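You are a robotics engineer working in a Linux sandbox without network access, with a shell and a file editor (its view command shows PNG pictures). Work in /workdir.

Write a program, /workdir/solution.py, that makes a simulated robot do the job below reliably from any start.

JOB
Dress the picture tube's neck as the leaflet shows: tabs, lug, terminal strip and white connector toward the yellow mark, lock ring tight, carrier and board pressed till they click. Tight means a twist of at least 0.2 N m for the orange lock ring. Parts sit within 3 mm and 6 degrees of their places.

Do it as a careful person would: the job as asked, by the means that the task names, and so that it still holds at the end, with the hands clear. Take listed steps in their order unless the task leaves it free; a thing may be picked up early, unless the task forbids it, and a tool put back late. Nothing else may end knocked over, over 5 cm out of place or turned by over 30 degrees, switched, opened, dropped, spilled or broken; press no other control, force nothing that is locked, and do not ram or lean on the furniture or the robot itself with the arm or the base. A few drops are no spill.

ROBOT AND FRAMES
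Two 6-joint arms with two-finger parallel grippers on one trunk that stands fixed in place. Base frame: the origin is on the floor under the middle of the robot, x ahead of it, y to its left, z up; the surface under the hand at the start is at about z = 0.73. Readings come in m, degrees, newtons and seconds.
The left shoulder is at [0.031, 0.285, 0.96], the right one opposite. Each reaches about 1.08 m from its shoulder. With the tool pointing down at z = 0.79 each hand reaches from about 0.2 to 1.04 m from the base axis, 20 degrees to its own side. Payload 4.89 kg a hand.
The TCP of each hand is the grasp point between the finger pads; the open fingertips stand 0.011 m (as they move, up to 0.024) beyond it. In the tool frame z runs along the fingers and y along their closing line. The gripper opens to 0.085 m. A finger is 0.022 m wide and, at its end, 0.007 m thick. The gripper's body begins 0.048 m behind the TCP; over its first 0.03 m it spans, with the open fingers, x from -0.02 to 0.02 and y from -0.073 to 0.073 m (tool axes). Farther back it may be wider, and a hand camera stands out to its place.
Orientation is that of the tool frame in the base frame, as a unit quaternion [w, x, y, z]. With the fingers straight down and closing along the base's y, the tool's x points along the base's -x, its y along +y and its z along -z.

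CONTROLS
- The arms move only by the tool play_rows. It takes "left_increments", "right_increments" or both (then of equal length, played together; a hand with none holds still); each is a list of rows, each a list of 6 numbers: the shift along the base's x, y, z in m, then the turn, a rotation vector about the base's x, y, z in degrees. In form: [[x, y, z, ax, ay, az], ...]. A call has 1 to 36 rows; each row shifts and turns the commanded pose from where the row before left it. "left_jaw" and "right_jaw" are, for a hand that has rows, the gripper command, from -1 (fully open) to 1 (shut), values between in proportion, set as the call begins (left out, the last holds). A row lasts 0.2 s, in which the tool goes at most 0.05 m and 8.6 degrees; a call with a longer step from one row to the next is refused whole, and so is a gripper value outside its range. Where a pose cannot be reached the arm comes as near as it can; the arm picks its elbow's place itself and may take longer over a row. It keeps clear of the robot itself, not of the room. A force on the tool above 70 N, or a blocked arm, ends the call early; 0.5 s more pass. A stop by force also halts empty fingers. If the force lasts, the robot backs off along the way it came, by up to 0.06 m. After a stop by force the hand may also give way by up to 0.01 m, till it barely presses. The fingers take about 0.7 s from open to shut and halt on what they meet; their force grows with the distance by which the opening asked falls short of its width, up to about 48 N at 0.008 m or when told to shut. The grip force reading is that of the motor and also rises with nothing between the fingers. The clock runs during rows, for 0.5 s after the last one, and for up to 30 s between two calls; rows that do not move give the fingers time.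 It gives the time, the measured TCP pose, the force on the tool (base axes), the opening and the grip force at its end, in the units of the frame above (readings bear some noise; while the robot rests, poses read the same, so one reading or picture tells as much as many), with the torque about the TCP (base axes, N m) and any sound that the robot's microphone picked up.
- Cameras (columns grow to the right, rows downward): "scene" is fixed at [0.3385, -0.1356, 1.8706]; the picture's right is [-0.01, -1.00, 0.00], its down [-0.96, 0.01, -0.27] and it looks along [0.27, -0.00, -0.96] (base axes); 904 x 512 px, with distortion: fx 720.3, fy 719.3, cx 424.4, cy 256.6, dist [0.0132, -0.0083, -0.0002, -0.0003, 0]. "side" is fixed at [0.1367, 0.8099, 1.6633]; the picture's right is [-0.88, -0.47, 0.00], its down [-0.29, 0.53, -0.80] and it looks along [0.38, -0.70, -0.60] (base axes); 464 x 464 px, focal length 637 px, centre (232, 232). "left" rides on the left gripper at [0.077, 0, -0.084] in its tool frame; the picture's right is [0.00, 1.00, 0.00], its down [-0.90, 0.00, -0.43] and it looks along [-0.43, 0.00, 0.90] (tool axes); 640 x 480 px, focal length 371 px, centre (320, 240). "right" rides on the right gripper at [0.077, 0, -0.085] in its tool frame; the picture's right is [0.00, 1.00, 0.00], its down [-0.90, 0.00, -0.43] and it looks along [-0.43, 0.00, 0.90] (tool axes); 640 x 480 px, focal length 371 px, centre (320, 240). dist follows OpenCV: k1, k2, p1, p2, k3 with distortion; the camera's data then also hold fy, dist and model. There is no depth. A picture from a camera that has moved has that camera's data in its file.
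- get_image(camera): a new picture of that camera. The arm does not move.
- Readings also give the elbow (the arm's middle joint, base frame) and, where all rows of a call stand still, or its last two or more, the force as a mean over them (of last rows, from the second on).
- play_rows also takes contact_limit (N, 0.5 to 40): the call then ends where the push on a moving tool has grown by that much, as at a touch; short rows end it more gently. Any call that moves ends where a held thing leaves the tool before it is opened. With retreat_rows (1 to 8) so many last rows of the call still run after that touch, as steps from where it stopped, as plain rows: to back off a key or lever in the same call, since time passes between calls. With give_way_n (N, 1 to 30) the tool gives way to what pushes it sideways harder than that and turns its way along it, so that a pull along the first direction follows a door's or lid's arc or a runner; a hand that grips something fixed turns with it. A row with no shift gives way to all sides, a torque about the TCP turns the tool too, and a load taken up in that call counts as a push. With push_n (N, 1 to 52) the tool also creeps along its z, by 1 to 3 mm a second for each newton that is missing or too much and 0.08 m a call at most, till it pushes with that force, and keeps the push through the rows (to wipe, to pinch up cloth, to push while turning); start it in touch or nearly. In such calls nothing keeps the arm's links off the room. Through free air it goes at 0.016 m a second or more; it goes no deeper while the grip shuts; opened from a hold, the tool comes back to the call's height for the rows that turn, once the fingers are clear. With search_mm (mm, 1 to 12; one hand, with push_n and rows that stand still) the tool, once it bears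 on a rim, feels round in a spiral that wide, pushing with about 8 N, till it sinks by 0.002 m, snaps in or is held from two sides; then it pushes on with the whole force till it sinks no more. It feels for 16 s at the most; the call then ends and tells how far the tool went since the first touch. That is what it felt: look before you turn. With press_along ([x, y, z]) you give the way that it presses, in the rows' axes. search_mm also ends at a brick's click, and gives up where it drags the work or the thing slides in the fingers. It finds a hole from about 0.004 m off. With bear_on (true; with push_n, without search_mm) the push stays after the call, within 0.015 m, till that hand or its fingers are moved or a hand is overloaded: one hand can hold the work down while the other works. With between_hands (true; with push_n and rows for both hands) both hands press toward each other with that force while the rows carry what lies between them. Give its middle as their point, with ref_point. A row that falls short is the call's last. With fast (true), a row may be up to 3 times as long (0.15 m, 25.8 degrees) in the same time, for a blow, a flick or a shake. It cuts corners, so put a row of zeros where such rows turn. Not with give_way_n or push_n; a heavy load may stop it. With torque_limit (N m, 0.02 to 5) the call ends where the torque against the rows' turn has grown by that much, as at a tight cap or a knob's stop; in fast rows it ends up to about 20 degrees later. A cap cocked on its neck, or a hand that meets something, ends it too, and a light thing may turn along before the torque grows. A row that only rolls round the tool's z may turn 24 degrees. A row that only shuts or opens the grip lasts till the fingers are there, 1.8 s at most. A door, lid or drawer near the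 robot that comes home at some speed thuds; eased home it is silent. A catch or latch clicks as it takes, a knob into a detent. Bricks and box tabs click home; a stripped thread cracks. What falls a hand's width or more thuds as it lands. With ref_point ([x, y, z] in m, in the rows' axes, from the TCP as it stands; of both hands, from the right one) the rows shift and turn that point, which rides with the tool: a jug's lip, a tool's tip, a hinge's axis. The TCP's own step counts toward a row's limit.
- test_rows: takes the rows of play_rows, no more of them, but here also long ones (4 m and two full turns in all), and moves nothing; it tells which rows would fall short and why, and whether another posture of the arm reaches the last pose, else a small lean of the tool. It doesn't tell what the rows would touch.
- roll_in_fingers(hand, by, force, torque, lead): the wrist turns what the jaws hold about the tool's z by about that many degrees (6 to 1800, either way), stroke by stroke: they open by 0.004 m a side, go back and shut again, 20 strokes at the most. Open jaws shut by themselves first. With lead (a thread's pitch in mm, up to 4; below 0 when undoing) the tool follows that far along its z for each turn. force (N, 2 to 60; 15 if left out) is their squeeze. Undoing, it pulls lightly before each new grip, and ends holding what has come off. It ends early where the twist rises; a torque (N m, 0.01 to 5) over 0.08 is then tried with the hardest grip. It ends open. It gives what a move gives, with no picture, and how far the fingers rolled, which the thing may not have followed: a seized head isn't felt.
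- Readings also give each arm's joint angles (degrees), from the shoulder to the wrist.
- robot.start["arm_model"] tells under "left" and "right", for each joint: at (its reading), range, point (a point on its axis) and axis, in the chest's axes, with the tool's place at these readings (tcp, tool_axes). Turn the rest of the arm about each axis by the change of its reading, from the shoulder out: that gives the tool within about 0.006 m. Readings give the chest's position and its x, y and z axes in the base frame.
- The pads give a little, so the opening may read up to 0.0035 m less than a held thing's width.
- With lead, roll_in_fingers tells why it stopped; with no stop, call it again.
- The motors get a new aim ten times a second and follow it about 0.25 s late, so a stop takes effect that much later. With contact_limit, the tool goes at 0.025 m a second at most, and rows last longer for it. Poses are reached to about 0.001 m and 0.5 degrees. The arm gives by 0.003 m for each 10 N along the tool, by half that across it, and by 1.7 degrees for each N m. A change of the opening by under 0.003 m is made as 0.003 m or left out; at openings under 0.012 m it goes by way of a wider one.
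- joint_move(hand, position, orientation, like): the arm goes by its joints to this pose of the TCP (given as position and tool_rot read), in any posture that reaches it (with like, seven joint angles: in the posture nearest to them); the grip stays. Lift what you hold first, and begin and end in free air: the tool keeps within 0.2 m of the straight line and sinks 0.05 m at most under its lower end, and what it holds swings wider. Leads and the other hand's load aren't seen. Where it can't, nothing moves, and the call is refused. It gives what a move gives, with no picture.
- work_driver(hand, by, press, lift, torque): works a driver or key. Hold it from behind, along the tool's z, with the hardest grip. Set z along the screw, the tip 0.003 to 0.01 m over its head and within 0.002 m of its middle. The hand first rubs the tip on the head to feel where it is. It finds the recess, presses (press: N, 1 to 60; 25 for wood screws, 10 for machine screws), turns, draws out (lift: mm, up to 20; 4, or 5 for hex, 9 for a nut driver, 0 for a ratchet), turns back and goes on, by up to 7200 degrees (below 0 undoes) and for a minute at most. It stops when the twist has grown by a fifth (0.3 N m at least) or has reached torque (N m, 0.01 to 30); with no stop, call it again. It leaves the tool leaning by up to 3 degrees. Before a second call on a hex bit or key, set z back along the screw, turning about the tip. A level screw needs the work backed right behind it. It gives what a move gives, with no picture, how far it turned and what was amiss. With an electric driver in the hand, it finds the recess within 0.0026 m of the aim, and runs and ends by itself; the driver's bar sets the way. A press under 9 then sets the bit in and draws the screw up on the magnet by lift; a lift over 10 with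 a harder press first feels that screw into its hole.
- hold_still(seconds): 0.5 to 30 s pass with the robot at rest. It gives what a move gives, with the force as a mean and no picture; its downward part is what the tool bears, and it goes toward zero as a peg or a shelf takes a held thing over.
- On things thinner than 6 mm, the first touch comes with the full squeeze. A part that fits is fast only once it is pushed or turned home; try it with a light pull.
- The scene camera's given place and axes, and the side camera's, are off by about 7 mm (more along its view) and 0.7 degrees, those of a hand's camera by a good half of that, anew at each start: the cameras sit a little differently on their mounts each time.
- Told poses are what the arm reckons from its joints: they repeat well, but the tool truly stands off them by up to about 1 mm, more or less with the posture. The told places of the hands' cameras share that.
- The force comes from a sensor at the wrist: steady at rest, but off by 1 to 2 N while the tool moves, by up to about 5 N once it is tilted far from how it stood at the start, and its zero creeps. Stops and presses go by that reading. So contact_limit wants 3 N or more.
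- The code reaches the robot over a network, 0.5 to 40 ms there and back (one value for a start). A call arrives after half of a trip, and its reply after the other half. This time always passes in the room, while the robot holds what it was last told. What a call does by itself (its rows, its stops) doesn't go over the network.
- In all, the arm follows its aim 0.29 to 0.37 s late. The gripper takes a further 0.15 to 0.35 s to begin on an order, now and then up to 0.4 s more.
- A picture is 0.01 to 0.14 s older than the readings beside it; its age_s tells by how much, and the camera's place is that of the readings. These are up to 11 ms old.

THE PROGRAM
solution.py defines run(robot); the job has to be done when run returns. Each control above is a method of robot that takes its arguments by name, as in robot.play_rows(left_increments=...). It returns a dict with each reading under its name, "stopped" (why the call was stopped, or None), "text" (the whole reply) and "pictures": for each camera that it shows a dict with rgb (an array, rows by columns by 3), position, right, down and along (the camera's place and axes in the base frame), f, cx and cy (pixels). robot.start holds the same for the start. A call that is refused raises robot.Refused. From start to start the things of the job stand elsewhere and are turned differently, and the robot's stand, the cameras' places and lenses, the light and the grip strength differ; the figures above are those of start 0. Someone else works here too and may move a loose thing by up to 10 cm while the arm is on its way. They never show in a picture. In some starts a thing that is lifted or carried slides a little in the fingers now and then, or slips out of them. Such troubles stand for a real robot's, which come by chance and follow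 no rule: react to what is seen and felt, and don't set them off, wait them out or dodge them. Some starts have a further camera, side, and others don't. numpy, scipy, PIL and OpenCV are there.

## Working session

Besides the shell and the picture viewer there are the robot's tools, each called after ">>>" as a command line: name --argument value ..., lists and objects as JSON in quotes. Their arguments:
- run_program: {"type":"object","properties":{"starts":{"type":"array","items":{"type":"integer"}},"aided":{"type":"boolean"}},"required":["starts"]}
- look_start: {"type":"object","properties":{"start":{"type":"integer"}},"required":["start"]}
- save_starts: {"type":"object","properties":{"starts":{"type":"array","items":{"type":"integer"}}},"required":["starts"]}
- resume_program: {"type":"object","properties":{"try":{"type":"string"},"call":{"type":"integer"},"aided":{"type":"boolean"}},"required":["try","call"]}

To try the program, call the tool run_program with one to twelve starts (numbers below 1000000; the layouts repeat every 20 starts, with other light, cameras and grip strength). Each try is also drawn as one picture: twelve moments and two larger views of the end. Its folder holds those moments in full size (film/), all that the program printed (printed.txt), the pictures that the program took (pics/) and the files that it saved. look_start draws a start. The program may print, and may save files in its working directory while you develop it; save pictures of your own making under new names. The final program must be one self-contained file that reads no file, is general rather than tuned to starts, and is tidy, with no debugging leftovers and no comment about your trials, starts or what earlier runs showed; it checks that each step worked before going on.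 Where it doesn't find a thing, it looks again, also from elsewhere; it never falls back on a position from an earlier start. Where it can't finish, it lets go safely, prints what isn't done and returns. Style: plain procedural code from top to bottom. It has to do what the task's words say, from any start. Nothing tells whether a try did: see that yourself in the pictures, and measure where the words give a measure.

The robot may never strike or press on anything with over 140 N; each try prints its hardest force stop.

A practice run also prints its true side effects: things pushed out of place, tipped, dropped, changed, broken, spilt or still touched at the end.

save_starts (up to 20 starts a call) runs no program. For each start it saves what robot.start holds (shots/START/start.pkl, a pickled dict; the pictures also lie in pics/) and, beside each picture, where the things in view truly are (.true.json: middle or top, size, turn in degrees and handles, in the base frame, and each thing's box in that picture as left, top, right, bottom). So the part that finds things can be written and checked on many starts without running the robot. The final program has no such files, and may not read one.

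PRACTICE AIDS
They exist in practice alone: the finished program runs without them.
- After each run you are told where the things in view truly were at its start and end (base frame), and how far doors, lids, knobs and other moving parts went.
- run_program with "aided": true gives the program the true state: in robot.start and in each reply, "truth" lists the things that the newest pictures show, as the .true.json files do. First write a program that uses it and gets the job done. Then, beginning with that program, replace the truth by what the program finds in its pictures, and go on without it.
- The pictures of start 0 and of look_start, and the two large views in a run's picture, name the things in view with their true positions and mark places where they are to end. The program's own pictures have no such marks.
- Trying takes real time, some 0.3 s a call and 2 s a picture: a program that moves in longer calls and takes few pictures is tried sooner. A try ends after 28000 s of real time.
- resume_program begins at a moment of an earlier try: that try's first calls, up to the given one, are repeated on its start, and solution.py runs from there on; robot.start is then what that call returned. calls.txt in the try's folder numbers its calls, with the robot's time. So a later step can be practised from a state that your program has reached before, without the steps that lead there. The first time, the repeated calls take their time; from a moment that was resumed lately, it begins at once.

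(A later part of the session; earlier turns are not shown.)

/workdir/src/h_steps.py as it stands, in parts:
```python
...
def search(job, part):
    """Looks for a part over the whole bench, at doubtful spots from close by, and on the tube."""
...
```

>>> run_program --starts '[1,2,4,8,12,14,17,18]' --aided true

```text
start 1: the program ran to its end; ended at 1042 s after 728 calls; force stops 0; side effects: none; picture: runs/020_start1/film.png
truly, at the start (base frame, m): black degaussing coil middle [0.735, -0.45, 0.747], turned -90.0 degrees; copper deflection yoke middle [0.71, -0.045, 0.752], turned -20.0 degrees; steel clamp band middle [0.546, -0.021, 0.756], turned -130.0 degrees; red magnet ring middle [0.627, -0.372, 0.754], turned -40.0 degrees; white spacer ring middle [0.549, 0.053, 0.754], turned -90.0 degrees; green magnet ring middle [0.625, -0.026, 0.754], turned -65.0 degrees; white spacer ring middle [0.631, -0.443, 0.754], turned -90.0 degrees; blue magnet ring middle [0.544, -0.363, 0.754], turned -125.0 degrees; black ring carrier middle [0.631, 0.053, 0.771], turned 90.0 degrees; orange lock ring middle [0.549, -0.443, 0.757], turned 90.0 degrees; green neck board middle [0.553, 0.117, 0.74], turned 82.0 degrees; folded teal t-shirt middle [0.484, 0.333, 0.759], turned -89.0 degrees; folded teal t-shirt middle [0.491, 0.336, 0.739], turned -91.0 degrees
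truly, at the end (base frame, m): black degaussing coil middle [0.63, -0.194, 0.777], turned -89.0 degrees; copper deflection yoke middle [0.63, -0.195, 0.833], turned -90.0 degrees; steel clamp band middle [0.627, -0.195, 0.849], turned -93.0 degrees; red magnet ring middle [0.624, -0.195, 0.862], turned -91.0 degrees; white spacer ring middle [0.631, -0.195, 0.867], turned -91.0 degrees; green magnet ring middle [0.624, -0.195, 0.872], turned -91.0 degrees; white spacer ring middle [0.63, -0.195, 0.877], turned -85.0 degrees; blue magnet ring middle [0.624, -0.195, 0.882], turned -91.0 degrees; black ring carrier middle [0.63, -0.195, 0.875], turned 92.0 degrees; orange lock ring middle [0.63, -0.195, 0.889], turned 71.0 degrees; green neck board middle [0.63, -0.195, 0.922], turned -90.0 degrees; folded teal t-shirt middle [0.484, 0.333, 0.759], turned -89.0 degrees; folded teal t-shirt middle [0.491, 0.336, 0.739], turned -91.0 degrees
0, 0, -1] carrier 92 rel 13 z 0.889
  tabs [1.6 2.  2.3] yaw 4 TRUE [2, 2, 1] carrier 94 rel 13 z 0.889
  tabs [-0.5  0.8  0.1] yaw -12 TRUE [0, 0, -1] carrier 92 rel -1 z 0.889
  tabs [1.4 2.8 2. ] yaw -10 TRUE [2, 1, 1] carrier 94 rel -1 z 0.889
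  tabs [-1.9 -0.7 -0.6] yaw -26 TRUE [-2, -2, -2] carrier 91 rel -14 z 0.889
  tabs [0.6 2.  1.7] yaw -23 TRUE [1, 1, 0] carrier 93 rel -13 z 0.889
  tabs [-2.2 -0.6 -0.2] yaw -34 TRUE [-2, -2, -2] carrier 91 rel -21 z 0.889
  tabs [-0.6 -0.2 -0.3] yaw 0 TRUE [-1, -1, -1] carrier 92 rel -21 z 0.889
STEP 10 board call 673 t 968 cpu 61
  inspect board right E[ 0.4  0.3 -0.3] 0.4 tilt 0/0 [0.64, 0.61] [(0.8, 2), (0.8, 82)]
  plan cost 1.57 0.064 [-0.    -0.     0.024]
  take board yaw 82 lean 0 off [-0.   0.3 -0.4] 
  down board 6.3 [-0.1  0.   1.2]
  press 0 [-3.7 -1.  20.3] 0.009 0.9408
  press 1 [-7.2 -2.7 33.4] 0.0165 0.9492
  turn board 0.5 seen [-0.1 -0.1 -0.6] belief 0.79 err E[ 0.7  0.6 -0.4] 0.6 tilt 0/0
Not done: []
real 1497 cpu 61
                                                                                                                                                                                                                                                                                                                                                                                                                                                                                                                                                                                                                                                                                                                                                                                                                                                                                                                                                                                                                                                                                                                                                                                                                                                                                                                                                                                                                                                                                                                                                            .

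start 2: the program ran to its end; ended at 865 s after 588 calls; force stops 0; side effects: none; picture: runs/020_start2/film.png
truly, at the start (base frame, m): black degaussing coil middle [0.846, -0.478, 0.741], turned -60.0 degrees; copper deflection yoke middle [0.76, 0.005, 0.752], turned -20.0 degrees; steel clamp band middle [0.596, 0.03, 0.756], turned -130.0 degrees; red magnet ring middle [0.677, -0.322, 0.754], turned -40.0 degrees; white spacer ring middle [0.599, 0.103, 0.754], turned -90.0 degrees; green magnet ring middle [0.674, 0.024, 0.754], turned -69.0 degrees; white spacer ring middle [0.681, -0.393, 0.754], turned -90.0 degrees; blue magnet ring middle [0.594, -0.313, 0.754], turned -125.0 degrees; black ring carrier middle [0.681, 0.103, 0.771], turned 90.0 degrees; orange lock ring middle [0.599, -0.393, 0.757], turned 90.0 degrees; green neck board middle [0.648, 0.169, 0.74], turned 86.0 degrees; folded teal t-shirt middle [0.533, 0.383, 0.759], turned -89.0 degrees; folded teal t-shirt middle [0.541, 0.386, 0.739], turned -91.0 degrees
truly, at the end (base frame, m): black degaussing coil middle [0.681, -0.145, 0.777], turned 89.0 degrees; copper deflection yoke middle [0.68, -0.145, 0.833], turned -90.0 degrees; steel clamp band middle [0.677, -0.145, 0.849], turned -90.0 degrees; red magnet ring middle [0.674, -0.144, 0.862], turned -91.0 degrees; white spacer ring middle [0.68, -0.145, 0.867], turned -83.0 degrees; green magnet ring middle [0.673, -0.144, 0.872], turned -91.0 degrees; white spacer ring middle [0.68, -0.145, 0.877], turned -89.0 degrees; blue magnet ring middle [0.674, -0.145, 0.882], turned -91.0 degrees; black ring carrier middle [0.68, -0.145, 0.875], turned 88.0 degrees; orange lock ring middle [0.68, -0.145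, 0.889], turned 68.0 degrees; green neck board middle [0.68, -0.145, 0.922], turned -90.0 degrees; folded teal t-shirt middle [0.533, 0.383, 0.759], turned -89.0 degrees; folded teal t-shirt middle [0.541, 0.386, 0.739], turned -91.0 degrees
 0, 0] carrier 89 rel 11 z 0.889
  tabs [ 0.4 -0.9  1.8] yaw 17 TRUE [1, 2, 1] carrier 90 rel 12 z 0.889
  tabs [-4.3 -3.6 -2.3] yaw 1 TRUE [-2, -2, -2] carrier 86 rel 0 z 0.889
  tabs [0.7 0.8 2.5] yaw 5 TRUE [2, 2, 2] carrier 91 rel -1 z 0.889
  tabs [-5.9 -4.7 -3.1] yaw -11 TRUE [-4, -3, -4] carrier 85 rel -10 z 0.889
  tabs [-1.   0.2  1.9] yaw -6 TRUE [1, 1, 1] carrier 90 rel -11 z 0.889
  tabs [-4.5 -2.4 -1. ] yaw -18 TRUE [-2, -2, -2] carrier 87 rel -20 z 0.889
  tabs [-2.2 -2.1 -0.6] yaw 0 TRUE [-1, -1, -1] carrier 88 rel -20 z 0.889
STEP 10 board call 516 t 766 cpu 49
  inspect board right E[ 0.5  0.4 -0.1] -0.4 tilt 0/0 [0.7, 0.52] [(0.799, 6), (0.799, 86)]
  plan cost 1.59 0.064 [-0.    -0.     0.024]
  take board yaw 86 lean 0 off [ 0.1 -0.2 -0.2] 
  down board 1.3 [0.4 0.3 1. ]
  press 0 [-1.4  0.  20.8] 0.0105 0.9367
  press 1 [-5.7 -2.2 31.2] 0.0165 0.949
  turn board -0.1 seen [ 0.3  0.1 -1.7] belief 0.82 err E[0.3 0.2 0.3] -0.1 tilt 0/0
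Not done: []
real 1248 cpu 50
                                                                                                                                                                                                                                                                                                                                                                                                                                                                                                                                                                                                                                                                                                                                                                                                                                                                                                                                                                                                                                                                                                                                                                                                                                                                                                                                                                                                                                                                                                                                                            .

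start 4: the program ran to its end; ended at 889 s after 604 calls; force stops 0; side effects: none; picture: runs/020_start4/film.png
truly, at the start (base frame, m): black degaussing coil middle [0.797, -0.477, 0.741], turned -72.0 degrees; copper deflection yoke middle [0.71, 0.005, 0.752], turned -20.0 degrees; steel clamp band middle [0.546, 0.03, 0.756], turned -130.0 degrees; red magnet ring middle [0.627, -0.322, 0.754], turned -40.0 degrees; white spacer ring middle [0.549, 0.103, 0.754], turned -90.0 degrees; green magnet ring middle [0.625, 0.024, 0.754], turned -65.0 degrees; white spacer ring middle [0.631, -0.393, 0.754], turned -90.0 degrees; blue magnet ring middle [0.544, -0.313, 0.754], turned -125.0 degrees; black ring carrier middle [0.631, 0.103, 0.771], turned 90.0 degrees; orange lock ring middle [0.549, -0.393, 0.757], turned 90.0 degrees; green neck board middle [0.737, 0.166, 0.74], turned 33.0 degrees; folded teal t-shirt middle [0.483, 0.383, 0.759], turned -89.0 degrees
truly, at the end (base frame, m): black degaussing coil middle [0.63, -0.143, 0.777], turned -91.0 degrees; copper deflection yoke middle [0.63, -0.145, 0.833], turned -89.0 degrees; steel clamp band middle [0.627, -0.145, 0.849], turned -90.0 degrees; red magnet ring middle [0.624, -0.145, 0.862], turned -88.0 degrees; white spacer ring middle [0.63, -0.145, 0.867], turned -91.0 degrees; green magnet ring middle [0.624, -0.145, 0.872], turned -88.0 degrees; white spacer ring middle [0.63, -0.144, 0.877], turned -92.0 degrees; blue magnet ring middle [0.624, -0.145, 0.882], turned -89.0 degrees; black ring carrier middle [0.63, -0.145, 0.875], turned 105.0 degrees; orange lock ring middle [0.63, -0.145, 0.889], turned 88.0 degrees; green neck board middle [0.63, -0.145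, 0.922], turned -90.0 degrees; folded teal t-shirt middle [0.483, 0.383, 0.759], turned -89.0 degrees; folded teal t-shirt middle [0.491, 0.386, 0.739], turned -91.0 degrees
w 15 TRUE [2, 1, 1] carrier 105 rel 6 z 0.889
  tabs [1.8 1.1 1.7] yaw 17 TRUE [3, 3, 2] carrier 107 rel 6 z 0.889
  tabs [-0.9 -1.1 -1.2] yaw 1 TRUE [0, 0, -1] carrier 103 rel -6 z 0.889
  tabs [1.3 1.1 1.2] yaw 4 TRUE [3, 3, 2] carrier 106 rel -6 z 0.889
  tabs [-3.2 -2.8 -3. ] yaw -12 TRUE [-2, -2, -3] carrier 101 rel -17 z 0.889
  tabs [1.6 1.9 1.9] yaw -7 TRUE [3, 3, 2] carrier 106 rel -17 z 0.889
  tabs [0.4 1.  0.5] yaw -16 TRUE [2, 1, 1] carrier 105 rel -17 z 0.889
  tabs [0.9 0.7 0.7] yaw 0 TRUE [2, 2, 1] carrier 105 rel -17 z 0.889
STEP 10 board call 540 t 807 cpu 46
  inspect board right E[1.  0.  0.3] -0.2 tilt 0/0 [0.69, 0.55] [(0.801, 12), (0.801, 123)]
  plan cost 1.5 0.064 [ 0.    -0.     0.024]
  take board yaw 123 lean 0 off [ 0.2 -0.1 -0. ] 
  down board 1.5 [0.  0.1 1.1]
  press 0 [-3.2  1.2 21.9] 0.0105 0.9369
  press 1 [-5.5 -2.  22.4] 0.012 0.9496
  turn board -0.2 seen [ 0.   0.5 -0.4] belief 0.82 err E[0.3 0.1 0.1] -0.2 tilt 0/0
Not done: []
real 1302 cpu 46
                                                                                                                                                                                                                                                                                                                                                                                                                                                                                                                                                                                                                                                                                                                                                                                                                                                                                                                                                                                                                                                                                                                                                                                                                                                                           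                                                                                                                                                                                                                                                                                 .

start 8: the program ran to its end; ended at 920 s after 636 calls; force stops 0; side effects: none; picture: runs/020_start8/film.png
truly, at the start (base frame, m): black degaussing coil middle [0.807, -0.448, 0.741], turned 7.0 degrees; copper deflection yoke middle [0.505, -0.213, 0.752], turned -7.0 degrees; steel clamp band middle [0.546, -0.021, 0.756], turned -130.0 degrees; red magnet ring middle [0.627, -0.373, 0.754], turned -41.0 degrees; white spacer ring middle [0.549, 0.053, 0.754], turned -90.0 degrees; green magnet ring middle [0.625, -0.026, 0.754], turned -65.0 degrees; white spacer ring middle [0.631, -0.443, 0.754], turned -90.0 degrees; blue magnet ring middle [0.544, -0.363, 0.754], turned -125.0 degrees; black ring carrier middle [0.631, 0.053, 0.771], turned 90.0 degrees; orange lock ring middle [0.549, -0.443, 0.757], turned 90.0 degrees; green neck board middle [0.727, 0.111, 0.74], turned -37.0 degrees; folded teal t-shirt middle [0.484, 0.333, 0.759], turned -89.0 degrees
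truly, at the end (base frame, m): black degaussing coil middle [0.63, -0.193, 0.777], turned -91.0 degrees; copper deflection yoke middle [0.63, -0.195, 0.833], turned -90.0 degrees; steel clamp band middle [0.626, -0.195, 0.849], turned -89.0 degrees; red magnet ring middle [0.624, -0.195, 0.862], turned -88.0 degrees; white spacer ring middle [0.63, -0.195, 0.867], turned -82.0 degrees; green magnet ring middle [0.623, -0.195, 0.872], turned -89.0 degrees; white spacer ring middle [0.63, -0.195, 0.877], turned -92.0 degrees; blue magnet ring middle [0.624, -0.195, 0.882], turned -88.0 degrees; black ring carrier middle [0.63, -0.195, 0.875], turned 97.0 degrees; orange lock ring middle [0.63, -0.195, 0.889], turned 95.0 degrees; green neck board middle [0.63, -0.195, 0.922], turned -90.0 degrees; folded teal t-shirt middle [0.484, 0.333, 0.759], turned -89.0 degrees; folded teal t-shirt middle [0.491, 0.336, 0.739], turned -91.0 degrees
0.6  0.5] yaw 21 TRUE [3, 2, 2] carrier 97 rel 29 z 0.889
  tabs [2.4 0.7 1.8] yaw 22 TRUE [4, 3, 3] carrier 98 rel 30 z 0.889
  tabs [-0.4 -1.2 -0.7] yaw 7 TRUE [1, 0, 0] carrier 95 rel 17 z 0.889
  tabs [1.8 1.  1.3] yaw 9 TRUE [3, 2, 3] carrier 98 rel 17 z 0.889
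  tabs [-2.2 -2.6 -1.9] yaw -7 TRUE [-1, -2, -1] carrier 94 rel 5 z 0.889
  tabs [0.7 0.2 1. ] yaw -3 TRUE [2, 2, 2] carrier 97 rel 5 z 0.889
  tabs [0.7 0.6 1.1] yaw -11 TRUE [2, 1, 2] carrier 96 rel -1 z 0.889
  tabs [0.8 0.2 0.7] yaw 0 TRUE [2, 1, 2] carrier 97 rel -2 z 0.889
STEP 10 board call 569 t 838 cpu 48
  inspect board right E[-0.4 -0.3  0.9] -0.4 tilt 0/0 [0.72, 0.69] [(0.8, -2), (0.799, 53)]
  plan cost 0.18 0.064 [ 0.    -0.     0.024]
  take board yaw 53 lean 0 off [ 0.7 -0.1  0.4] 
  down board 1.8 [-0.4 -0.4  1. ]
  press 0 [-4.3 -1.7 20.4] 0.009 0.9381
  press 1 [-6.4 -2.5 22.8] 0.012 0.9489
  turn board -0.2 seen [ 0.   0.3 -0.8] belief 0.83 err E[0.3 0.1 0.6] -0.2 tilt 0/0
Not done: []
real 1356 cpu 49
                                                                                                                                                                                                                                                                                                                                                                                                                                                                                                                                                                                                                                                                                                                                                                                                                                                                                                                                                                                                                                                                                                                                                                                                                                                                                                                                                                                                                                                                                                                                                            .

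start 12: the program ran to its end; ended at 887 s after 612 calls; force stops 0; side effects: none; picture: runs/020_start12/film.png
truly, at the start (base frame, m): black degaussing coil middle [0.854, -0.414, 0.742], turned 136.0 degrees; copper deflection yoke middle [0.76, 0.005, 0.752], turned -20.0 degrees; steel clamp band middle [0.596, 0.029, 0.756], turned -130.0 degrees; red magnet ring middle [0.677, -0.322, 0.754], turned -40.0 degrees; white spacer ring middle [0.599, 0.103, 0.754], turned -90.0 degrees; green magnet ring middle [0.675, 0.024, 0.754], turned -65.0 degrees; white spacer ring middle [0.681, -0.393, 0.754], turned -90.0 degrees; blue magnet ring middle [0.594, -0.313, 0.754], turned -125.0 degrees; black ring carrier middle [0.681, 0.103, 0.771], turned 90.0 degrees; orange lock ring middle [0.599, -0.393, 0.757], turned 90.0 degrees; green neck board middle [0.878, 0.164, 0.74], turned 62.0 degrees; folded teal t-shirt middle [0.534, 0.383, 0.759], turned -89.0 degrees; folded teal t-shirt middle [0.541, 0.386, 0.739], turned -91.0 degrees
truly, at the end (base frame, m): black degaussing coil middle [0.68, -0.145, 0.777], turned -89.0 degrees; copper deflection yoke middle [0.68, -0.145, 0.833], turned -89.0 degrees; steel clamp band middle [0.677, -0.145, 0.849], turned -90.0 degrees; red magnet ring middle [0.674, -0.145, 0.862], turned -88.0 degrees; white spacer ring middle [0.68, -0.144, 0.867], turned -95.0 degrees; green magnet ring middle [0.673, -0.145, 0.872], turned -89.0 degrees; white spacer ring middle [0.68, -0.145, 0.877], turned -85.0 degrees; blue magnet ring middle [0.673, -0.145, 0.882], turned -89.0 degrees; black ring carrier middle [0.68, -0.145, 0.875], turned 86.0 degrees; orange lock ring middle [0.68,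 -0.145, 0.889], turned 71.0 degrees; green neck board middle [0.68, -0.145, 0.922], turned -90.0 degrees; folded teal t-shirt middle [0.534, 0.383, 0.759], turned -89.0 degrees; folded teal t-shirt middle [0.541, 0.386, 0.739], turned -91.0 degrees
889
  tabs [1.9 1.1 0.9] yaw 6 TRUE [2, 2, 1] carrier 87 rel 4 z 0.889
  tabs [-4.2 -3.9 -4.3] yaw -9 TRUE [-3, -4, -4] carrier 81 rel -6 z 0.889
  tabs [1.6 1.5 1.3] yaw -3 TRUE [3, 2, 2] carrier 87 rel -6 z 0.889
  tabs [-0.1  0.8  0.2] yaw -13 TRUE [1, 0, 0] carrier 85 rel -15 z 0.889
  tabs [1.3 1.  0.7] yaw 0 TRUE [2, 1, 1] carrier 86 rel -15 z 0.889
STEP 10 board call 480 t 732 cpu 45
  inspect board left E[0.6 0.2 0.4] -0.4 tilt 0/0 [0.69, 0.68] [(0.802, -8), (0.803, -98)]
  plan cost 2.79 0.064 [0.    0.004 0.026]
  take board yaw -118 lean 10 off [ 0.2 -0.3  0.1] 
  inspect board right E[-0.1  0.5  0.5] -0.2 tilt 0/0 [0.73, 0.72] [(0.801, -55), (0.8, 0)]
  plan cost 0.0 0.064 [ 0.    -0.     0.024]
  take board yaw 0 lean 0 off [-0.4 -0.4  0.3] 
  down board 1.3 [-1.2 -0.8  0.5]
  press 0 [-4.7 -1.9 21. ] 0.0105 0.9376
  press 1 [-8.4 -3.8 31.4] 0.0165 0.9488
  turn board -0.0 seen [ 0.1 -0.1 -0.7] belief 0.82 err E[-0.2  0.3  0.5] 0.0 tilt 0/0
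Not done: []
real 1221 cpu 47
                                                                                                                                                                                                                                                                                                                                                                                                                                                                                                                                                                                                                                                                                                                                                                                                                                                                                                                                                                                                                                                                                                                                                                                                                                                                                                                                                                                                                                                                                                                                                            .

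start 14: the program ran to its end; ended at 1034 s after 756 calls; force stops 0; side effects: none; picture: runs/020_start14/film.png
truly, at the start (base frame, m): black degaussing coil middle [0.85, -0.467, 0.741], turned -160.0 degrees; copper deflection yoke middle [0.76, 0.005, 0.752], turned -20.0 degrees; steel clamp band middle [0.596, 0.029, 0.756], turned -130.0 degrees; red magnet ring middle [0.677, -0.322, 0.754], turned -40.0 degrees; white spacer ring middle [0.599, 0.103, 0.754], turned -90.0 degrees; green magnet ring middle [0.675, 0.024, 0.754], turned -65.0 degrees; white spacer ring middle [0.681, -0.393, 0.754], turned -90.0 degrees; blue magnet ring middle [0.594, -0.313, 0.754], turned -125.0 degrees; black ring carrier middle [0.681, 0.103, 0.771], turned 90.0 degrees; orange lock ring middle [0.599, -0.393, 0.757], turned 90.0 degrees; green neck board middle [0.593, 0.166, 0.74], turned -168.0 degrees; folded teal t-shirt middle [0.534, 0.383, 0.759], turned -89.0 degrees
truly, at the end (base frame, m): black degaussing coil middle [0.681, -0.145, 0.777], turned -88.0 degrees; copper deflection yoke middle [0.68, -0.145, 0.833], turned -89.0 degrees; steel clamp band middle [0.677, -0.145, 0.849], turned -91.0 degrees; red magnet ring middle [0.673, -0.145, 0.862], turned -88.0 degrees; white spacer ring middle [0.68, -0.145, 0.867], turned -102.0 degrees; green magnet ring middle [0.673, -0.145, 0.872], turned -87.0 degrees; white spacer ring middle [0.68, -0.144, 0.877], turned -90.0 degrees; blue magnet ring middle [0.673, -0.145, 0.882], turned -88.0 degrees; black ring carrier middle [0.68, -0.145, 0.875], turned -155.0 degrees; orange lock ring middle [0.68, -0.145, 0.889], turned 85.0 degrees; green neck board middle [0.68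, -0.145, 0.922], turned -90.0 degrees; folded teal t-shirt middle [0.534, 0.383, 0.759], turned -89.0 degrees; folded teal t-shirt middle [0.541, 0.386, 0.739], turned -91.0 degrees
rrier -161 rel -92 z 0.889
  tabs [3.1 1.9 0.5] yaw 20 TRUE [2, 3, 2] carrier -155 rel -92 z 0.889
  tabs [-2.4 -2.9 -3.2] yaw 5 TRUE [-2, -2, -2] carrier -160 rel -103 z 0.889
  tabs [1.7 0.9 0.8] yaw 9 TRUE [3, 3, 3] carrier -155 rel -103 z 0.889
  tabs [-3.1 -3.  -3.7] yaw -7 TRUE [-2, -2, -2] carrier -160 rel -114 z 0.889
  tabs [1.8 1.9 1.1] yaw -2 TRUE [3, 3, 3] carrier -155 rel -114 z 0.889
  tabs [0.1 1.6 0.2] yaw -9 TRUE [2, 2, 2] carrier -156 rel -120 z 0.889
  tabs [2.1 2.4 1.5] yaw 0 TRUE [2, 3, 2] carrier -155 rel -120 z 0.889
STEP 10 board call 687 t 945 cpu 60
  inspect board right E[0.3 0.6 0.5] -0.5 tilt 0/0 [0.71, 0.69] [(0.8, 1), (0.8, -79)]
  plan cost 0.26 0.064 [ 0.    -0.     0.024]
  take board yaw -78 lean 0 off [ 0.2  0.7 -0.2] 
  down board 1.5 [-0.1  0.   1.1]
  press 0 [-3.8 -1.2 21.2] 0.0105 0.9372
  press 1 [-5.  -1.6 21.7] 0.012 0.9492
  turn board -0.1 seen [ 0.5  0.3 -1.1] belief 0.82 err E[-0.3  0.1  0.6] -0.2 tilt 0/0
Not done: []
real 1409 cpu 60
                                                                                                                                                                                                                                                                                                                                                                                                                                                                                                                                                                                                                                                                                                                                                                                                                                                                                                                                                                                                                                                                                                                                                                                                                                                                   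                                                                                                                                                                                                                                                                                         .

start 17: the program ran to its end; ended at 868 s after 612 calls; force stops 0; side effects: none; picture: runs/020_start17/film.png
truly, at the start (base frame, m): black degaussing coil middle [0.785, -0.4, 0.747], turned -90.0 degrees; copper deflection yoke middle [0.76, 0.005, 0.752], turned -20.0 degrees; steel clamp band middle [0.596, 0.029, 0.756], turned -130.0 degrees; red magnet ring middle [0.677, -0.322, 0.754], turned -40.0 degrees; white spacer ring middle [0.599, 0.103, 0.754], turned -90.0 degrees; green magnet ring middle [0.675, 0.024, 0.754], turned -65.0 degrees; white spacer ring middle [0.681, -0.393, 0.754], turned -90.0 degrees; blue magnet ring middle [0.594, -0.313, 0.754], turned -125.0 degrees; black ring carrier middle [0.681, 0.103, 0.771], turned 90.0 degrees; orange lock ring middle [0.599, -0.393, 0.757], turned 90.0 degrees; green neck board middle [0.808, 0.161, 0.74], turned -128.0 degrees; folded teal t-shirt middle [0.534, 0.383, 0.759], turned -89.0 degrees
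truly, at the end (base frame, m): black degaussing coil middle [0.679, -0.146, 0.777], turned -89.0 degrees; copper deflection yoke middle [0.68, -0.145, 0.833], turned -90.0 degrees; steel clamp band middle [0.677, -0.145, 0.849], turned -89.0 degrees; red magnet ring middle [0.673, -0.146, 0.862], turned -89.0 degrees; white spacer ring middle [0.68, -0.145, 0.867], turned -97.0 degrees; green magnet ring middle [0.674, -0.145, 0.872], turned -89.0 degrees; white spacer ring middle [0.68, -0.145, 0.877], turned -91.0 degrees; blue magnet ring middle [0.673, -0.145, 0.882], turned -90.0 degrees; black ring carrier middle [0.68, -0.145, 0.875], turned 94.0 degrees; orange lock ring middle [0.68, -0.145, 0.889], turned 70.0 degrees; green neck board middle [0.68, -0.145, 0.922], turned -90.0 degrees; folded teal t-shirt middle [0.534, 0.383, 0.759], turned -89.0 degrees; folded teal t-shirt middle [0.541, 0.386, 0.739], turned -91.0 degrees
, -3, -3] carrier 90 rel -5 z 0.889
  tabs [2.9 1.9 1.2] yaw 7 TRUE [3, 2, 2] carrier 95 rel -5 z 0.889
  tabs [-2.2 -2.8 -4. ] yaw -8 TRUE [-3, -3, -4] carrier 90 rel -15 z 0.889
  tabs [2.2 1.7 0.5] yaw -4 TRUE [2, 1, 1] carrier 94 rel -15 z 0.889
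  tabs [ 1.6  1.1 -0.1] yaw -11 TRUE [1, 0, 0] carrier 93 rel -24 z 0.889
  tabs [2.4 0.8 0.4] yaw 0 TRUE [1, 1, 0] carrier 94 rel -24 z 0.889
STEP 10 board call 483 t 736 cpu 49
  inspect board left E[ 0.2 -0.1  1. ] -0.4 tilt 0/0 [0.65, 0.67] [(0.802, 72), (0.801, -38)]
  plan cost 0.26 0.064 [ 0.    -0.     0.024]
  take board yaw -38 lean 0 off [-0.6  0.1  0.6] 
  inspect board right E[ 0.  -0.7  0.3] -0.2 tilt 0/0 [0.63, 0.72] [(0.801, 55), (0.801, 0)]
  plan cost 0.0 0.064 [ 0.    -0.     0.024]
  take board yaw 1 lean 0 off [ 0.7 -0.6 -0.2] 
  down board 1.2 [ 0.2 -0.5  0.7]
  press 1 [-1.3 -2.4 19.6] 0.0105 0.9359
  turn board -0.0 seen [ 0.2 -0.1 -0.8] belief 0.83 err E[-0.2 -0.7  0.4] -0.0 tilt 0/0
Not done: []
real 1240 cpu 51
                                                                                                                                                                                                                                                                                                                                                                                                                                                                                                                                                                                                                                                                                                                                                                                                                                                                                                                                                                                                                                                                                                                                                                                                                                                                                                                                                                                                                                                                                                                                                            .

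start 18: the program ran to its end; ended at 825 s after 562 calls; force stops 0; side effects: none; picture: runs/020_start18/film.png
truly, at the start (base frame, m): black degaussing coil middle [0.824, -0.442, 0.742], turned -50.0 degrees; copper deflection yoke middle [0.76, 0.005, 0.752], turned -20.0 degrees; steel clamp band middle [0.596, 0.029, 0.756], turned -130.0 degrees; red magnet ring middle [0.677, -0.322, 0.754], turned -40.0 degrees; white spacer ring middle [0.599, 0.103, 0.754], turned -90.0 degrees; green magnet ring middle [0.675, 0.024, 0.754], turned -65.0 degrees; white spacer ring middle [0.681, -0.393, 0.754], turned -90.0 degrees; blue magnet ring middle [0.594, -0.313, 0.754], turned -125.0 degrees; black ring carrier middle [0.681, 0.103, 0.771], turned 90.0 degrees; orange lock ring middle [0.599, -0.393, 0.757], turned 90.0 degrees; green neck board middle [0.649, 0.161, 0.74], turned -177.0 degrees; folded teal t-shirt middle [0.534, 0.383, 0.759], turned -89.0 degrees
truly, at the end (base frame, m): black degaussing coil middle [0.68, -0.144, 0.777], turned -92.0 degrees; copper deflection yoke middle [0.68, -0.145, 0.833], turned -90.0 degrees; steel clamp band middle [0.677, -0.146, 0.849], turned -92.0 degrees; red magnet ring middle [0.673, -0.145, 0.862], turned -90.0 degrees; white spacer ring middle [0.68, -0.145, 0.867], turned -82.0 degrees; green magnet ring middle [0.674, -0.145, 0.872], turned -90.0 degrees; white spacer ring middle [0.68, -0.145, 0.877], turned -88.0 degrees; blue magnet ring middle [0.673, -0.145, 0.882], turned -91.0 degrees; black ring carrier middle [0.68, -0.145, 0.875], turned 92.0 degrees; orange lock ring middle [0.68, -0.145, 0.889], turned 72.0 degrees; green neck board middle [0.68, -0.145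, 0.922], turned -90.0 degrees; folded teal t-shirt middle [0.534, 0.383, 0.759], turned -89.0 degrees; folded teal t-shirt middle [0.541, 0.386, 0.739], turned -91.0 degrees
 490
  tabs [ 0.1 -0.4 -1.9] yaw 15 TRUE [0, 0, -2] carrier 92 rel 11 z 0.889
  tabs [1.9 1.5 0.3] yaw 18 TRUE [2, 2, 1] carrier 94 rel 11 z 0.889
  tabs [-1.7 -1.3 -3.8] yaw 2 TRUE [-2, -2, -3] carrier 90 rel -1 z 0.889
  tabs [1.8 2.  0. ] yaw 5 TRUE [2, 2, 0] carrier 94 rel -1 z 0.889
  tabs [-3.4 -2.9 -4.8] yaw -11 TRUE [-3, -4, -5] carrier 88 rel -11 z 0.889
  tabs [2.  2.4 0.5] yaw -5 TRUE [2, 2, 1] carrier 94 rel -11 z 0.889
  tabs [-0.6 -0.  -1.7] yaw -17 TRUE [0, -1, -2] carrier 91 rel -20 z 0.889
  tabs [ 0.4  0.1 -1.4] yaw 0 TRUE [0, 0, -1] carrier 92 rel -20 z 0.889
STEP 10 board call 513 t 763 cpu 47
  inspect board right E[-0.6  1.4  1. ] 0.3 tilt 0/0 [0.71, 0.72] [(0.801, -7), (0.8, -87)]
  plan cost 0.29 0.064 [ 0.    -0.     0.024]
  take board yaw -87 lean 0 off [ 0.8  0.4 -0. ] 
  down board 1.0 [-0.2  0.2  0.7]
  press 1 [-3.2  0.6 18.7] 0.0105 0.9365
  turn board -0.0 seen [ 0.5 -0.  -1.8] belief 0.81 err E[0.1 0.8 1.2] 0.0 tilt 0/0
Not done: []
real 1201 cpu 47
                                                                                                                                                                                                                                                                                                                                                                                                                                                                                                                                                                                                                                                                                                                                                                                                                                                                                                                                                                                                                                                                                                                                                                                                                                                                           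                                                                                                                                                                                                                                                                                 .
```

```bash
cd /workdir && cat > tmp/anom.py <<'E'
import sys,re,glob,numpy as np
for f in sorted(glob.glob('/workdir/runs/%s*/printed.txt'%sys.argv[1])):
    L=[l.rstrip() for l in open(f)]; print('==',f.split('/')[-2]); step=''; sn={}; out=[]; seen=set()
    for l in L:
        s=l.strip(); show=False
        if s.startswith('STEP'): step=s.split()[2]; seen=set()
        elif s.startswith('SNAG'): sn[step]=sn.get(step,0)+1
        elif s.startswith('inspect'):
            b=[float(x) for x in re.findall(r'\[([\d., ]+)\] \[\(',s)[0].split(',')]
            m=re.search(r'E\[([^\]]+)\] (\S+)',s); e=np.array(m[1].split(),float) if m else np.zeros(3)
            show=min(b)<.38 or len(b)<2 or np.abs(e[:2]).max()>1.2 or abs(e[2])>1.8 or ('i' in seen and step!='board'); seen.add('i')
        elif s.startswith('turn'):
            b=float(re.search(r'belief (\S+)',s)[1]); m=re.search(r'E\[([^\]]+)\] (\S+)',s)
            show=b<.3 or (m and abs(float(m[2]))>2.2) or abs(float(s.split()[2]))>15
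        elif s.startswith('plan cost'): show=float(s.split()[2])>5
        elif s.startswith('take'): show=not s.endswith(']')
        elif s.startswith('down'): show=float(s.split()[2])>dict(yoke=5.5,band=6.5,spacer=4.5,lock=7,board=4,carrier=3.5).get(step,2.5)
        elif s.startswith('press'): show=float(re.search(r'(\S+?) *\]',s)[1])>42
        elif s.startswith('coil down'): show=float(s.split()[2])>.012
        elif s.startswith('coil lies'): sn['coilviews']=sn.get('coilviews',0)+1; show=float(re.search(r'belief (\S+)',s)[1])<.33
        elif s.startswith('stroke'): sn['strokes']=sn.get('strokes',0)+1; sn['deg']=int(s.split()[1])
        elif s.startswith('tabs'): show='nan' in s or np.abs(np.array(re.search(r'\[([^\]]+)\]',s)[1].split(),float)).max()>5.5
        elif s.startswith('comb'): sn['comb']=round(sn.get('comb',0)+.2,1)
        elif s.startswith('tube'): show=min(map(float,s.split()[-2:]))<.4
        elif s in('loose []','.','','Not done: []','Done.') or s.startswith('real'): pass
        else: show=True
        if show: print('  ',step,'|',s[:int(sys.argv[2]) if len(sys.argv)>2 else 135])
    print('  ',sn)
E
python tmp/anom.py 020
```

```text
== 020_start1
    | loose [('carrier', 0.36)]
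   band | turn band 2.0 seen [-1.3  0.4  2.5] belief 0.4 err E[ 0.1  0.6 -0.2] 2.3 tilt 0/0
   green | FORCED comb
   lock | down lock 8.8 [-0.3 -0.4  0. ]
   lock | FORCED comb
   board | down board 6.3 [-0.1  0.   1.2]
   {'coilviews': 2, 'yoke': 14, 'comb': 2.0, 'spacer': 1, 'strokes': 6, 'deg': 1015}
== 020_start12
    | loose [('carrier', 0.37)]
   {'coilviews': 2, 'strokes': 4, 'deg': 1068}
== 020_start14
    | loose [('carrier', None)]
   carrier | loose [('carrier', None), ('board', 0.39)]
   carrier | on tube carrier 0.14 E[  -5.9 -234.3  100.1] -0.0 tilt 0/0
   carrier | inspect carrier right E[0.4 0.2 0.2] 0.0 tilt 0/0 [0.51, 0.58] [(0.84, -51), (0.84, 4)]
   carrier | inspect carrier right E[0.1 0.3 0.3] 0.0 tilt 0/0 [0.57, 0.42] [(0.817, -25), (0.818, 30)]
   {'coilviews': 2, 'carrier': 18, 'red': 1, 'strokes': 4, 'deg': 1068}
== 020_start17
   band | down band 6.9 [ 0.8 -0.2  0. ]
   {'coilviews': 2, 'carrier': 1, 'strokes': 4, 'deg': 1074}
== 020_start18
    | loose [('carrier', 0.35)]
   band | inspect band right E[0.  1.3 1.3] 0.1 tilt 0/0 [0.73, 0.72] [(0.81, 15), (0.81, -40)]
   board | inspect board right E[-0.6  1.4  1. ] 0.3 tilt 0/0 [0.71, 0.72] [(0.801, -7), (0.8, -87)]
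   {'coilviews': 2, 'yoke': 1, 'carrier': 1, 'spacer': 1, 'strokes': 4, 'deg': 1068}
== 020_start2
    | loose [('carrier', 0.36), ('green', 0.37)]
   yoke | turn yoke -28.5 seen [ 0.7 -0.5 -8.5] belief 0.28 err E[0.8 0.4 1. ] -31.1 tilt 0/1
   yoke | turn yoke 31.6 seen [-0.9 -0.5  0.8] belief 0.41 err E[0.3 0.4 1.4] 0.5 tilt 0/1
   band | down band 7.0 [ 0.  -0.2 -0.1]
   band | turn band 2.9 seen [-0.5  0.6  1.8] belief 0.47 err E[-0.3  0.2 -0.2] 2.8 tilt 0/0
   lock | tabs [-5.9 -4.7 -3.1] yaw -11 TRUE [-4, -3, -4] carrier 85 rel -10 z 0.889
   {'coilviews': 1, 'yoke': 1, 'strokes': 5, 'deg': 970}
== 020_start4
   green | FORCED comb
   lock | FORCED comb
   {'coilviews': 1, 'comb': 2.0, 'strokes': 6, 'deg': 1028}
== 020_start8
   coil | plan cost 5.41 0.022 [0.028 0.065 0.023]
   red | inspect red right E[0.1 0.4 2. ] -0.4 tilt 0/0 [0.74, 0.72] [(0.807, -6), (0.807, 49)]
   green | FORCED comb
   lock | FORCED comb
   {'coilviews': 1, 'comb': 2.0, 'spacer': 1, 'strokes': 6, 'deg': 1028}
```

```bash
cd /workdir && (grep "^tube" runs/020_start1/printed.txt; sed -n '/STEP 1 /,/STEP 2/p' runs/020_start1/printed.txt; grep "^tube" runs/020_start14/printed.txt; sed -n '/STEP 3 /,/STEP 4/p' runs/020_start14/printed.txt; grep stroke runs/020_start2/printed.txt; grep -B1 -A6 FORCED runs/020_start4/printed.txt | head -9) | cut -c1-130; grep -h SNAG runs/020_start{2,8,17,18}/printed.txt | cut -c1-120
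```

```text
tube [ 0.6307 -0.1944  0.7291] [-0.1  0.4  0.8] -179.9 leaflet [ 0.749 -0.15 ] [ 0.466 -0.644  0.944  0.156] 0.46 0.46
STEP 1 yoke call 80 t 151 cpu 51
  inspect yoke right E[ 0.5  0.5 -0.2] -0.2 tilt 0/0 [0.56, 0.44] [(0.824, -10), (0.824, 69)]
  plan cost 0.23 0.042499999999999996 [ 0.   -0.    0.06]
  take yoke yaw 70 lean 0 off [ 0.2 -0.5  0.3] 
  turn yoke 0.1 seen [-0.1 -0.1 -0.2] belief 0.44 err E[-0.2  1.  -0.3] 0.4 tilt 0/0
  SNAG yoke 0.0442 [0. 0. 0.] [-0.5  0.4] [-0.2 -0.5 -1.4] [-0.04 -0.01  0.  ] 105
  SNAG yoke 0.0448 [0. 0. 0.] [-0.1 -0.1] [-1.  -0.3 -1. ] [ 0.06 -0.04 -0.02] 109
  SNAG yoke 0.0475 [0.9 0.  0. ] [0.2 0. ] [-0.6 -0.4 -1.3] [0.08 0.06 0.01] 117
  SNAG yoke 0.0474 [-0.9  0.   0. ] [-0.7  0.1] [ 0.4 -0.6 -1.3] [ 0.1  -0.08  0.01] 121
  SNAG yoke 0.0479 [0.  0.9 0. ] [0.1 0.4] [-1.4 -4.7 -1.3] [ 0.02  0.04 -0.01] 127
  SNAG yoke 0.0478 [-0.  -0.9  0. ] [ 0.1 -0.3] [-2.4  3.9 -1.4] [0.11 0.03 0.01] 135
  SNAG yoke 0.0499 [0.6 0.6 0. ] [0.1 0.5] [-4.4 -3.2 -1.7] [ 0.05  0.04 -0.01] 143
  SNAG yoke 0.0484 [-0.6 -0.6  0. ] [-0.4 -0.5] [ 0.7  3.  -1.6] [ 0.12 -0.03  0.01] 151
  SNAG yoke 0.0432 [-0.6  0.6  0. ] [-0.7  0.3] [ 0.6 -1.  -1. ] [ 0.12 -0.08  0.  ] 156
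  SNAG yoke 0.0435 [ 0.6 -0.6  0. ] [ 0.1 -0.1] [ 0.   0.5 -2.1] [ 0.1   0.02 -0.01] 164
  SNAG yoke 0.0341 [1.8 0.  0. ] [ 5.1 -0.3] [-0.6 -0.2 -1.3] [0.1  0.04 0.  ] 172
  SNAG yoke 0.0387 [-1.8  0.   0. ] [-1.9  0. ] [ 0.7 -0.3 -1.2] [0.08 0.   0.01] 177
  SNAG yoke 0.0401 [0.  1.8 0. ] [-1.   0.9] [-1.6 -3.  -0.5] [ 0.03 -0.03  0.  ] 185
  SNAG yoke 0.0433 [-0.  -1.8  0. ] [-0.7 -0.4] [-0.5  1.2 -0.7] [0.07 0.   0.  ] 193
  turn yoke -15.0 seen [ 0.2  0.4 -1.8] belief 0.47 err E[-0.1  0.3  0.8] 0.7 tilt 2/0
  turn yoke -0.5 seen [ 0.2 -0.4 -3.8] belief 0.42 err E[0.1 0.8 1.1] -0.4 tilt 2/0
  down yoke 4.0 [-18.9 -13.6   0.6]
  turn yoke 0.7 seen [-0.7  0.2  1.8] belief 0.46 err E[ 0.7  0.6 -0.9] 0.8 tilt 0/0
STEP 2 band call 210 t 304 cpu 53
tube [ 0.6797 -0.1449  0.7301] [ 0.  -0.1  0.7] 180.0 leaflet [ 0.799 -0.099] [ 0.516 -0.594  0.994  0.204] 0.45 0.47
STEP 3 carrier call 162 t 237 cpu 39
  loose [('carrier', None), ('board', 0.39)]
  on tube carrier 0.14 E[  -5.9 -234.3  100.1] -0.0 tilt 0/0
  inspect carrier right E[0.2 0.2 0.1] 0.0 tilt 0/0 [0.52, 0.54] [(0.839, -55), (0.84, 0)]
  inspect carrier right E[0.4 0.2 0.2] 0.0 tilt 0/0 [0.51, 0.58] [(0.84, -51), (0.84, 4)]
  plan cost 0.0 0.043 [-0.    0.    0.03]
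  take carrier yaw 0 lean 0 off [ 0.3 -0.2  0.4] 
  SNAG carrier 0.0528 [0. 0. 0.] [0.3 0.3] [0.2 0.  0.2] [-0.03  0.03  0.01] 211
  SNAG carrier 0.035 [0. 0. 0.] [0.  0.3] [-0.3  0.2  0.1] [-0.04 -0.03  0.  ] 213
  SNAG carrier 0.0341 [0.9 0.  0. ] [ 1.  -0.2] [-0.7  0.1 -0.4] [-0.02 -0.06 -0.02] 217
  SNAG carrier 0.0369 [-0.9  0.   0. ] [-0.3  0.1] [ 0.9  0.  -0.6] [-0.06  0.03 -0.01] 225
  SNAG carrier 0.0387 [0.  0.9 0. ] [0.3 0.1] [-1.8 -5.9 -2.6] [-0.21  0.04  0.01] 233
  SNAG carrier 0.041 [-0.  -0.9  0. ] [ 0.2 -0.6] [-0.1  1.  -0.6] [-0.01  0.07 -0.01] 240
  SNAG carrier 0.0439 [0.6 0.6 0. ] [0.5 0.1] [-1.  -1.3  0. ] [ 0.01 -0.01  0.  ] 248
  SNAG carrier 0.0461 [-0.6 -0.6  0. ] [-0.1 -0.7] [ 5.8  1.5 -2. ] [ 0.   -0.13 -0.02] 256
  SNAG carrier 0.0495 [-0.6  0.6  0. ] [-0.4  0.2] [ 0.1 -0.7 -0.2] [ 0.    0.   -0.01] 264
  SNAG carrier 0.0514 [ 0.6 -0.6  0. ] [ 0.2 -0.2] [-1.8  4.7 -0.8] [ 0.04 -0.02  0.  ] 272
  SNAG carrier 0.0534 [1.8 0.  0. ] [0.8 0.1] [-0.4  0.8  0.1] [-0.12 -0.02 -0.02] 280
  SNAG carrier 0.0536 [-1.8  0.   0. ] [-1.2  0.6] [0.2 0.  0.3] [ 0.01 -0.14  0.  ] 288
  SNAG carrier 0.0537 [0.  1.8 0. ] [0.8 1.7] [-1.  -0.7  1.4] [-0.01  0.04 -0.01] 296
  SNAG carrier 0.0543 [-0.  -1.8  0. ] [ 0.2 -1.1] [-1.   2.   0.8] [ 0.03 -0.07 -0.01] 304
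  SNAG carrier 0.0535 [1.3 1.3 0. ] [1.  1.4] [-0.9 -0.1  0. ] [-0.05 -0.03  0.  ] 307
  SNAG carrier 0.0538 [-1.3 -1.3  0. ] [-0.9 -0.6] [0.  1.1 0.5] [ 0.   -0.01 -0.02] 315
  SNAG carrier 0.0534 [-1.3  1.3  0. ] [-0.4  1.4] [-0.4 -0.3  0.5] [-0.11 -0.05 -0.01] 323
  SNAG carrier 0.0539 [ 1.3 -1.3  0. ] [ 1.4 -0.3] [-0.2  0.5  1.1] [0.   0.07 0.  ] 331
  inspect carrier right E[0.1 0.3 0.3] 0.0 tilt 0/0 [0.57, 0.42] [(0.817, -25), (0.818, 30)]
  plan cost 0.07 0.043 [0.   0.   0.03]
  take carrier yaw 21 lean 0 off [-0.3 -0.2 -0.2] 
  down carrier 1.3 [-0.4  0.   0.8]
  press 1 [-8.1 -3.3 32.4] 0.0165 0.8853
  turn carrier -0.0 seen [-0.3  0.2  1.3] belief 0.41 err E[-0.3  0.1  0.1] 0.0 tilt 0/0
STEP 4 red call 387 t 510 cpu 55
  stroke 270 False [ 0.9 -0.8  0.4] 421
  stroke 539 False [1.  0.1 0.2] 433
  stroke 809 False [-1.   2.4 -0.2] 445
  stroke 958 True [-0.4 -1.  -0.5] 454
  stroke 970 True [0.2 0.1 0.7] 490
  tabs [-1.3  0.5] yaw 0 TRUE [0, 1]
FORCED comb
  comb 0.024 [0.1 0.  0.2]
  comb 0.018 [0.3 0.  0.2]
  comb 0.0132 [0.1 0.  0.2]
  comb 0.0084 [0.1 0.1 0.2]
  comb 0.0204 [0.5 0.1 0.2]
  tabs [0.3 0.4] yaw 0 TRUE [1, 1]
--
  SNAG yoke 0.0071 [0. 0. 0.] [ 0.2 -0. ] [ 0.4 -0.1 -0.9] [0.02 0.05 0.02] 111
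  SNAG spacer 0.0182 [0. 0. 0.] [0.7 0. ] [ 0.  -0.3 -0.3] [0.06 0.03 0.  ] 344
  SNAG carrier 0.0272 [0. 0. 0.] [-0.5  0. ] [-0.1  0.5  0.3] [ 0.    0.01 -0.02] 181
  SNAG yoke 0.0712 [0. 0. 0.] [ 0.  -0.2] [-0.2  0.9 -1. ] [ 0.   -0.04 -0.01] 121
  SNAG carrier 0.0538 [0. 0. 0.] [-0.1  0.5] [-0.8 -0.1  1.3] [-0.05 -0.07  0.  ] 191
  SNAG spacer 0.0273 [0. 0. 0.] [0.4 0.3] [ 0.6 -0.5  0.1] [0.07 0.1  0.01] 278
```

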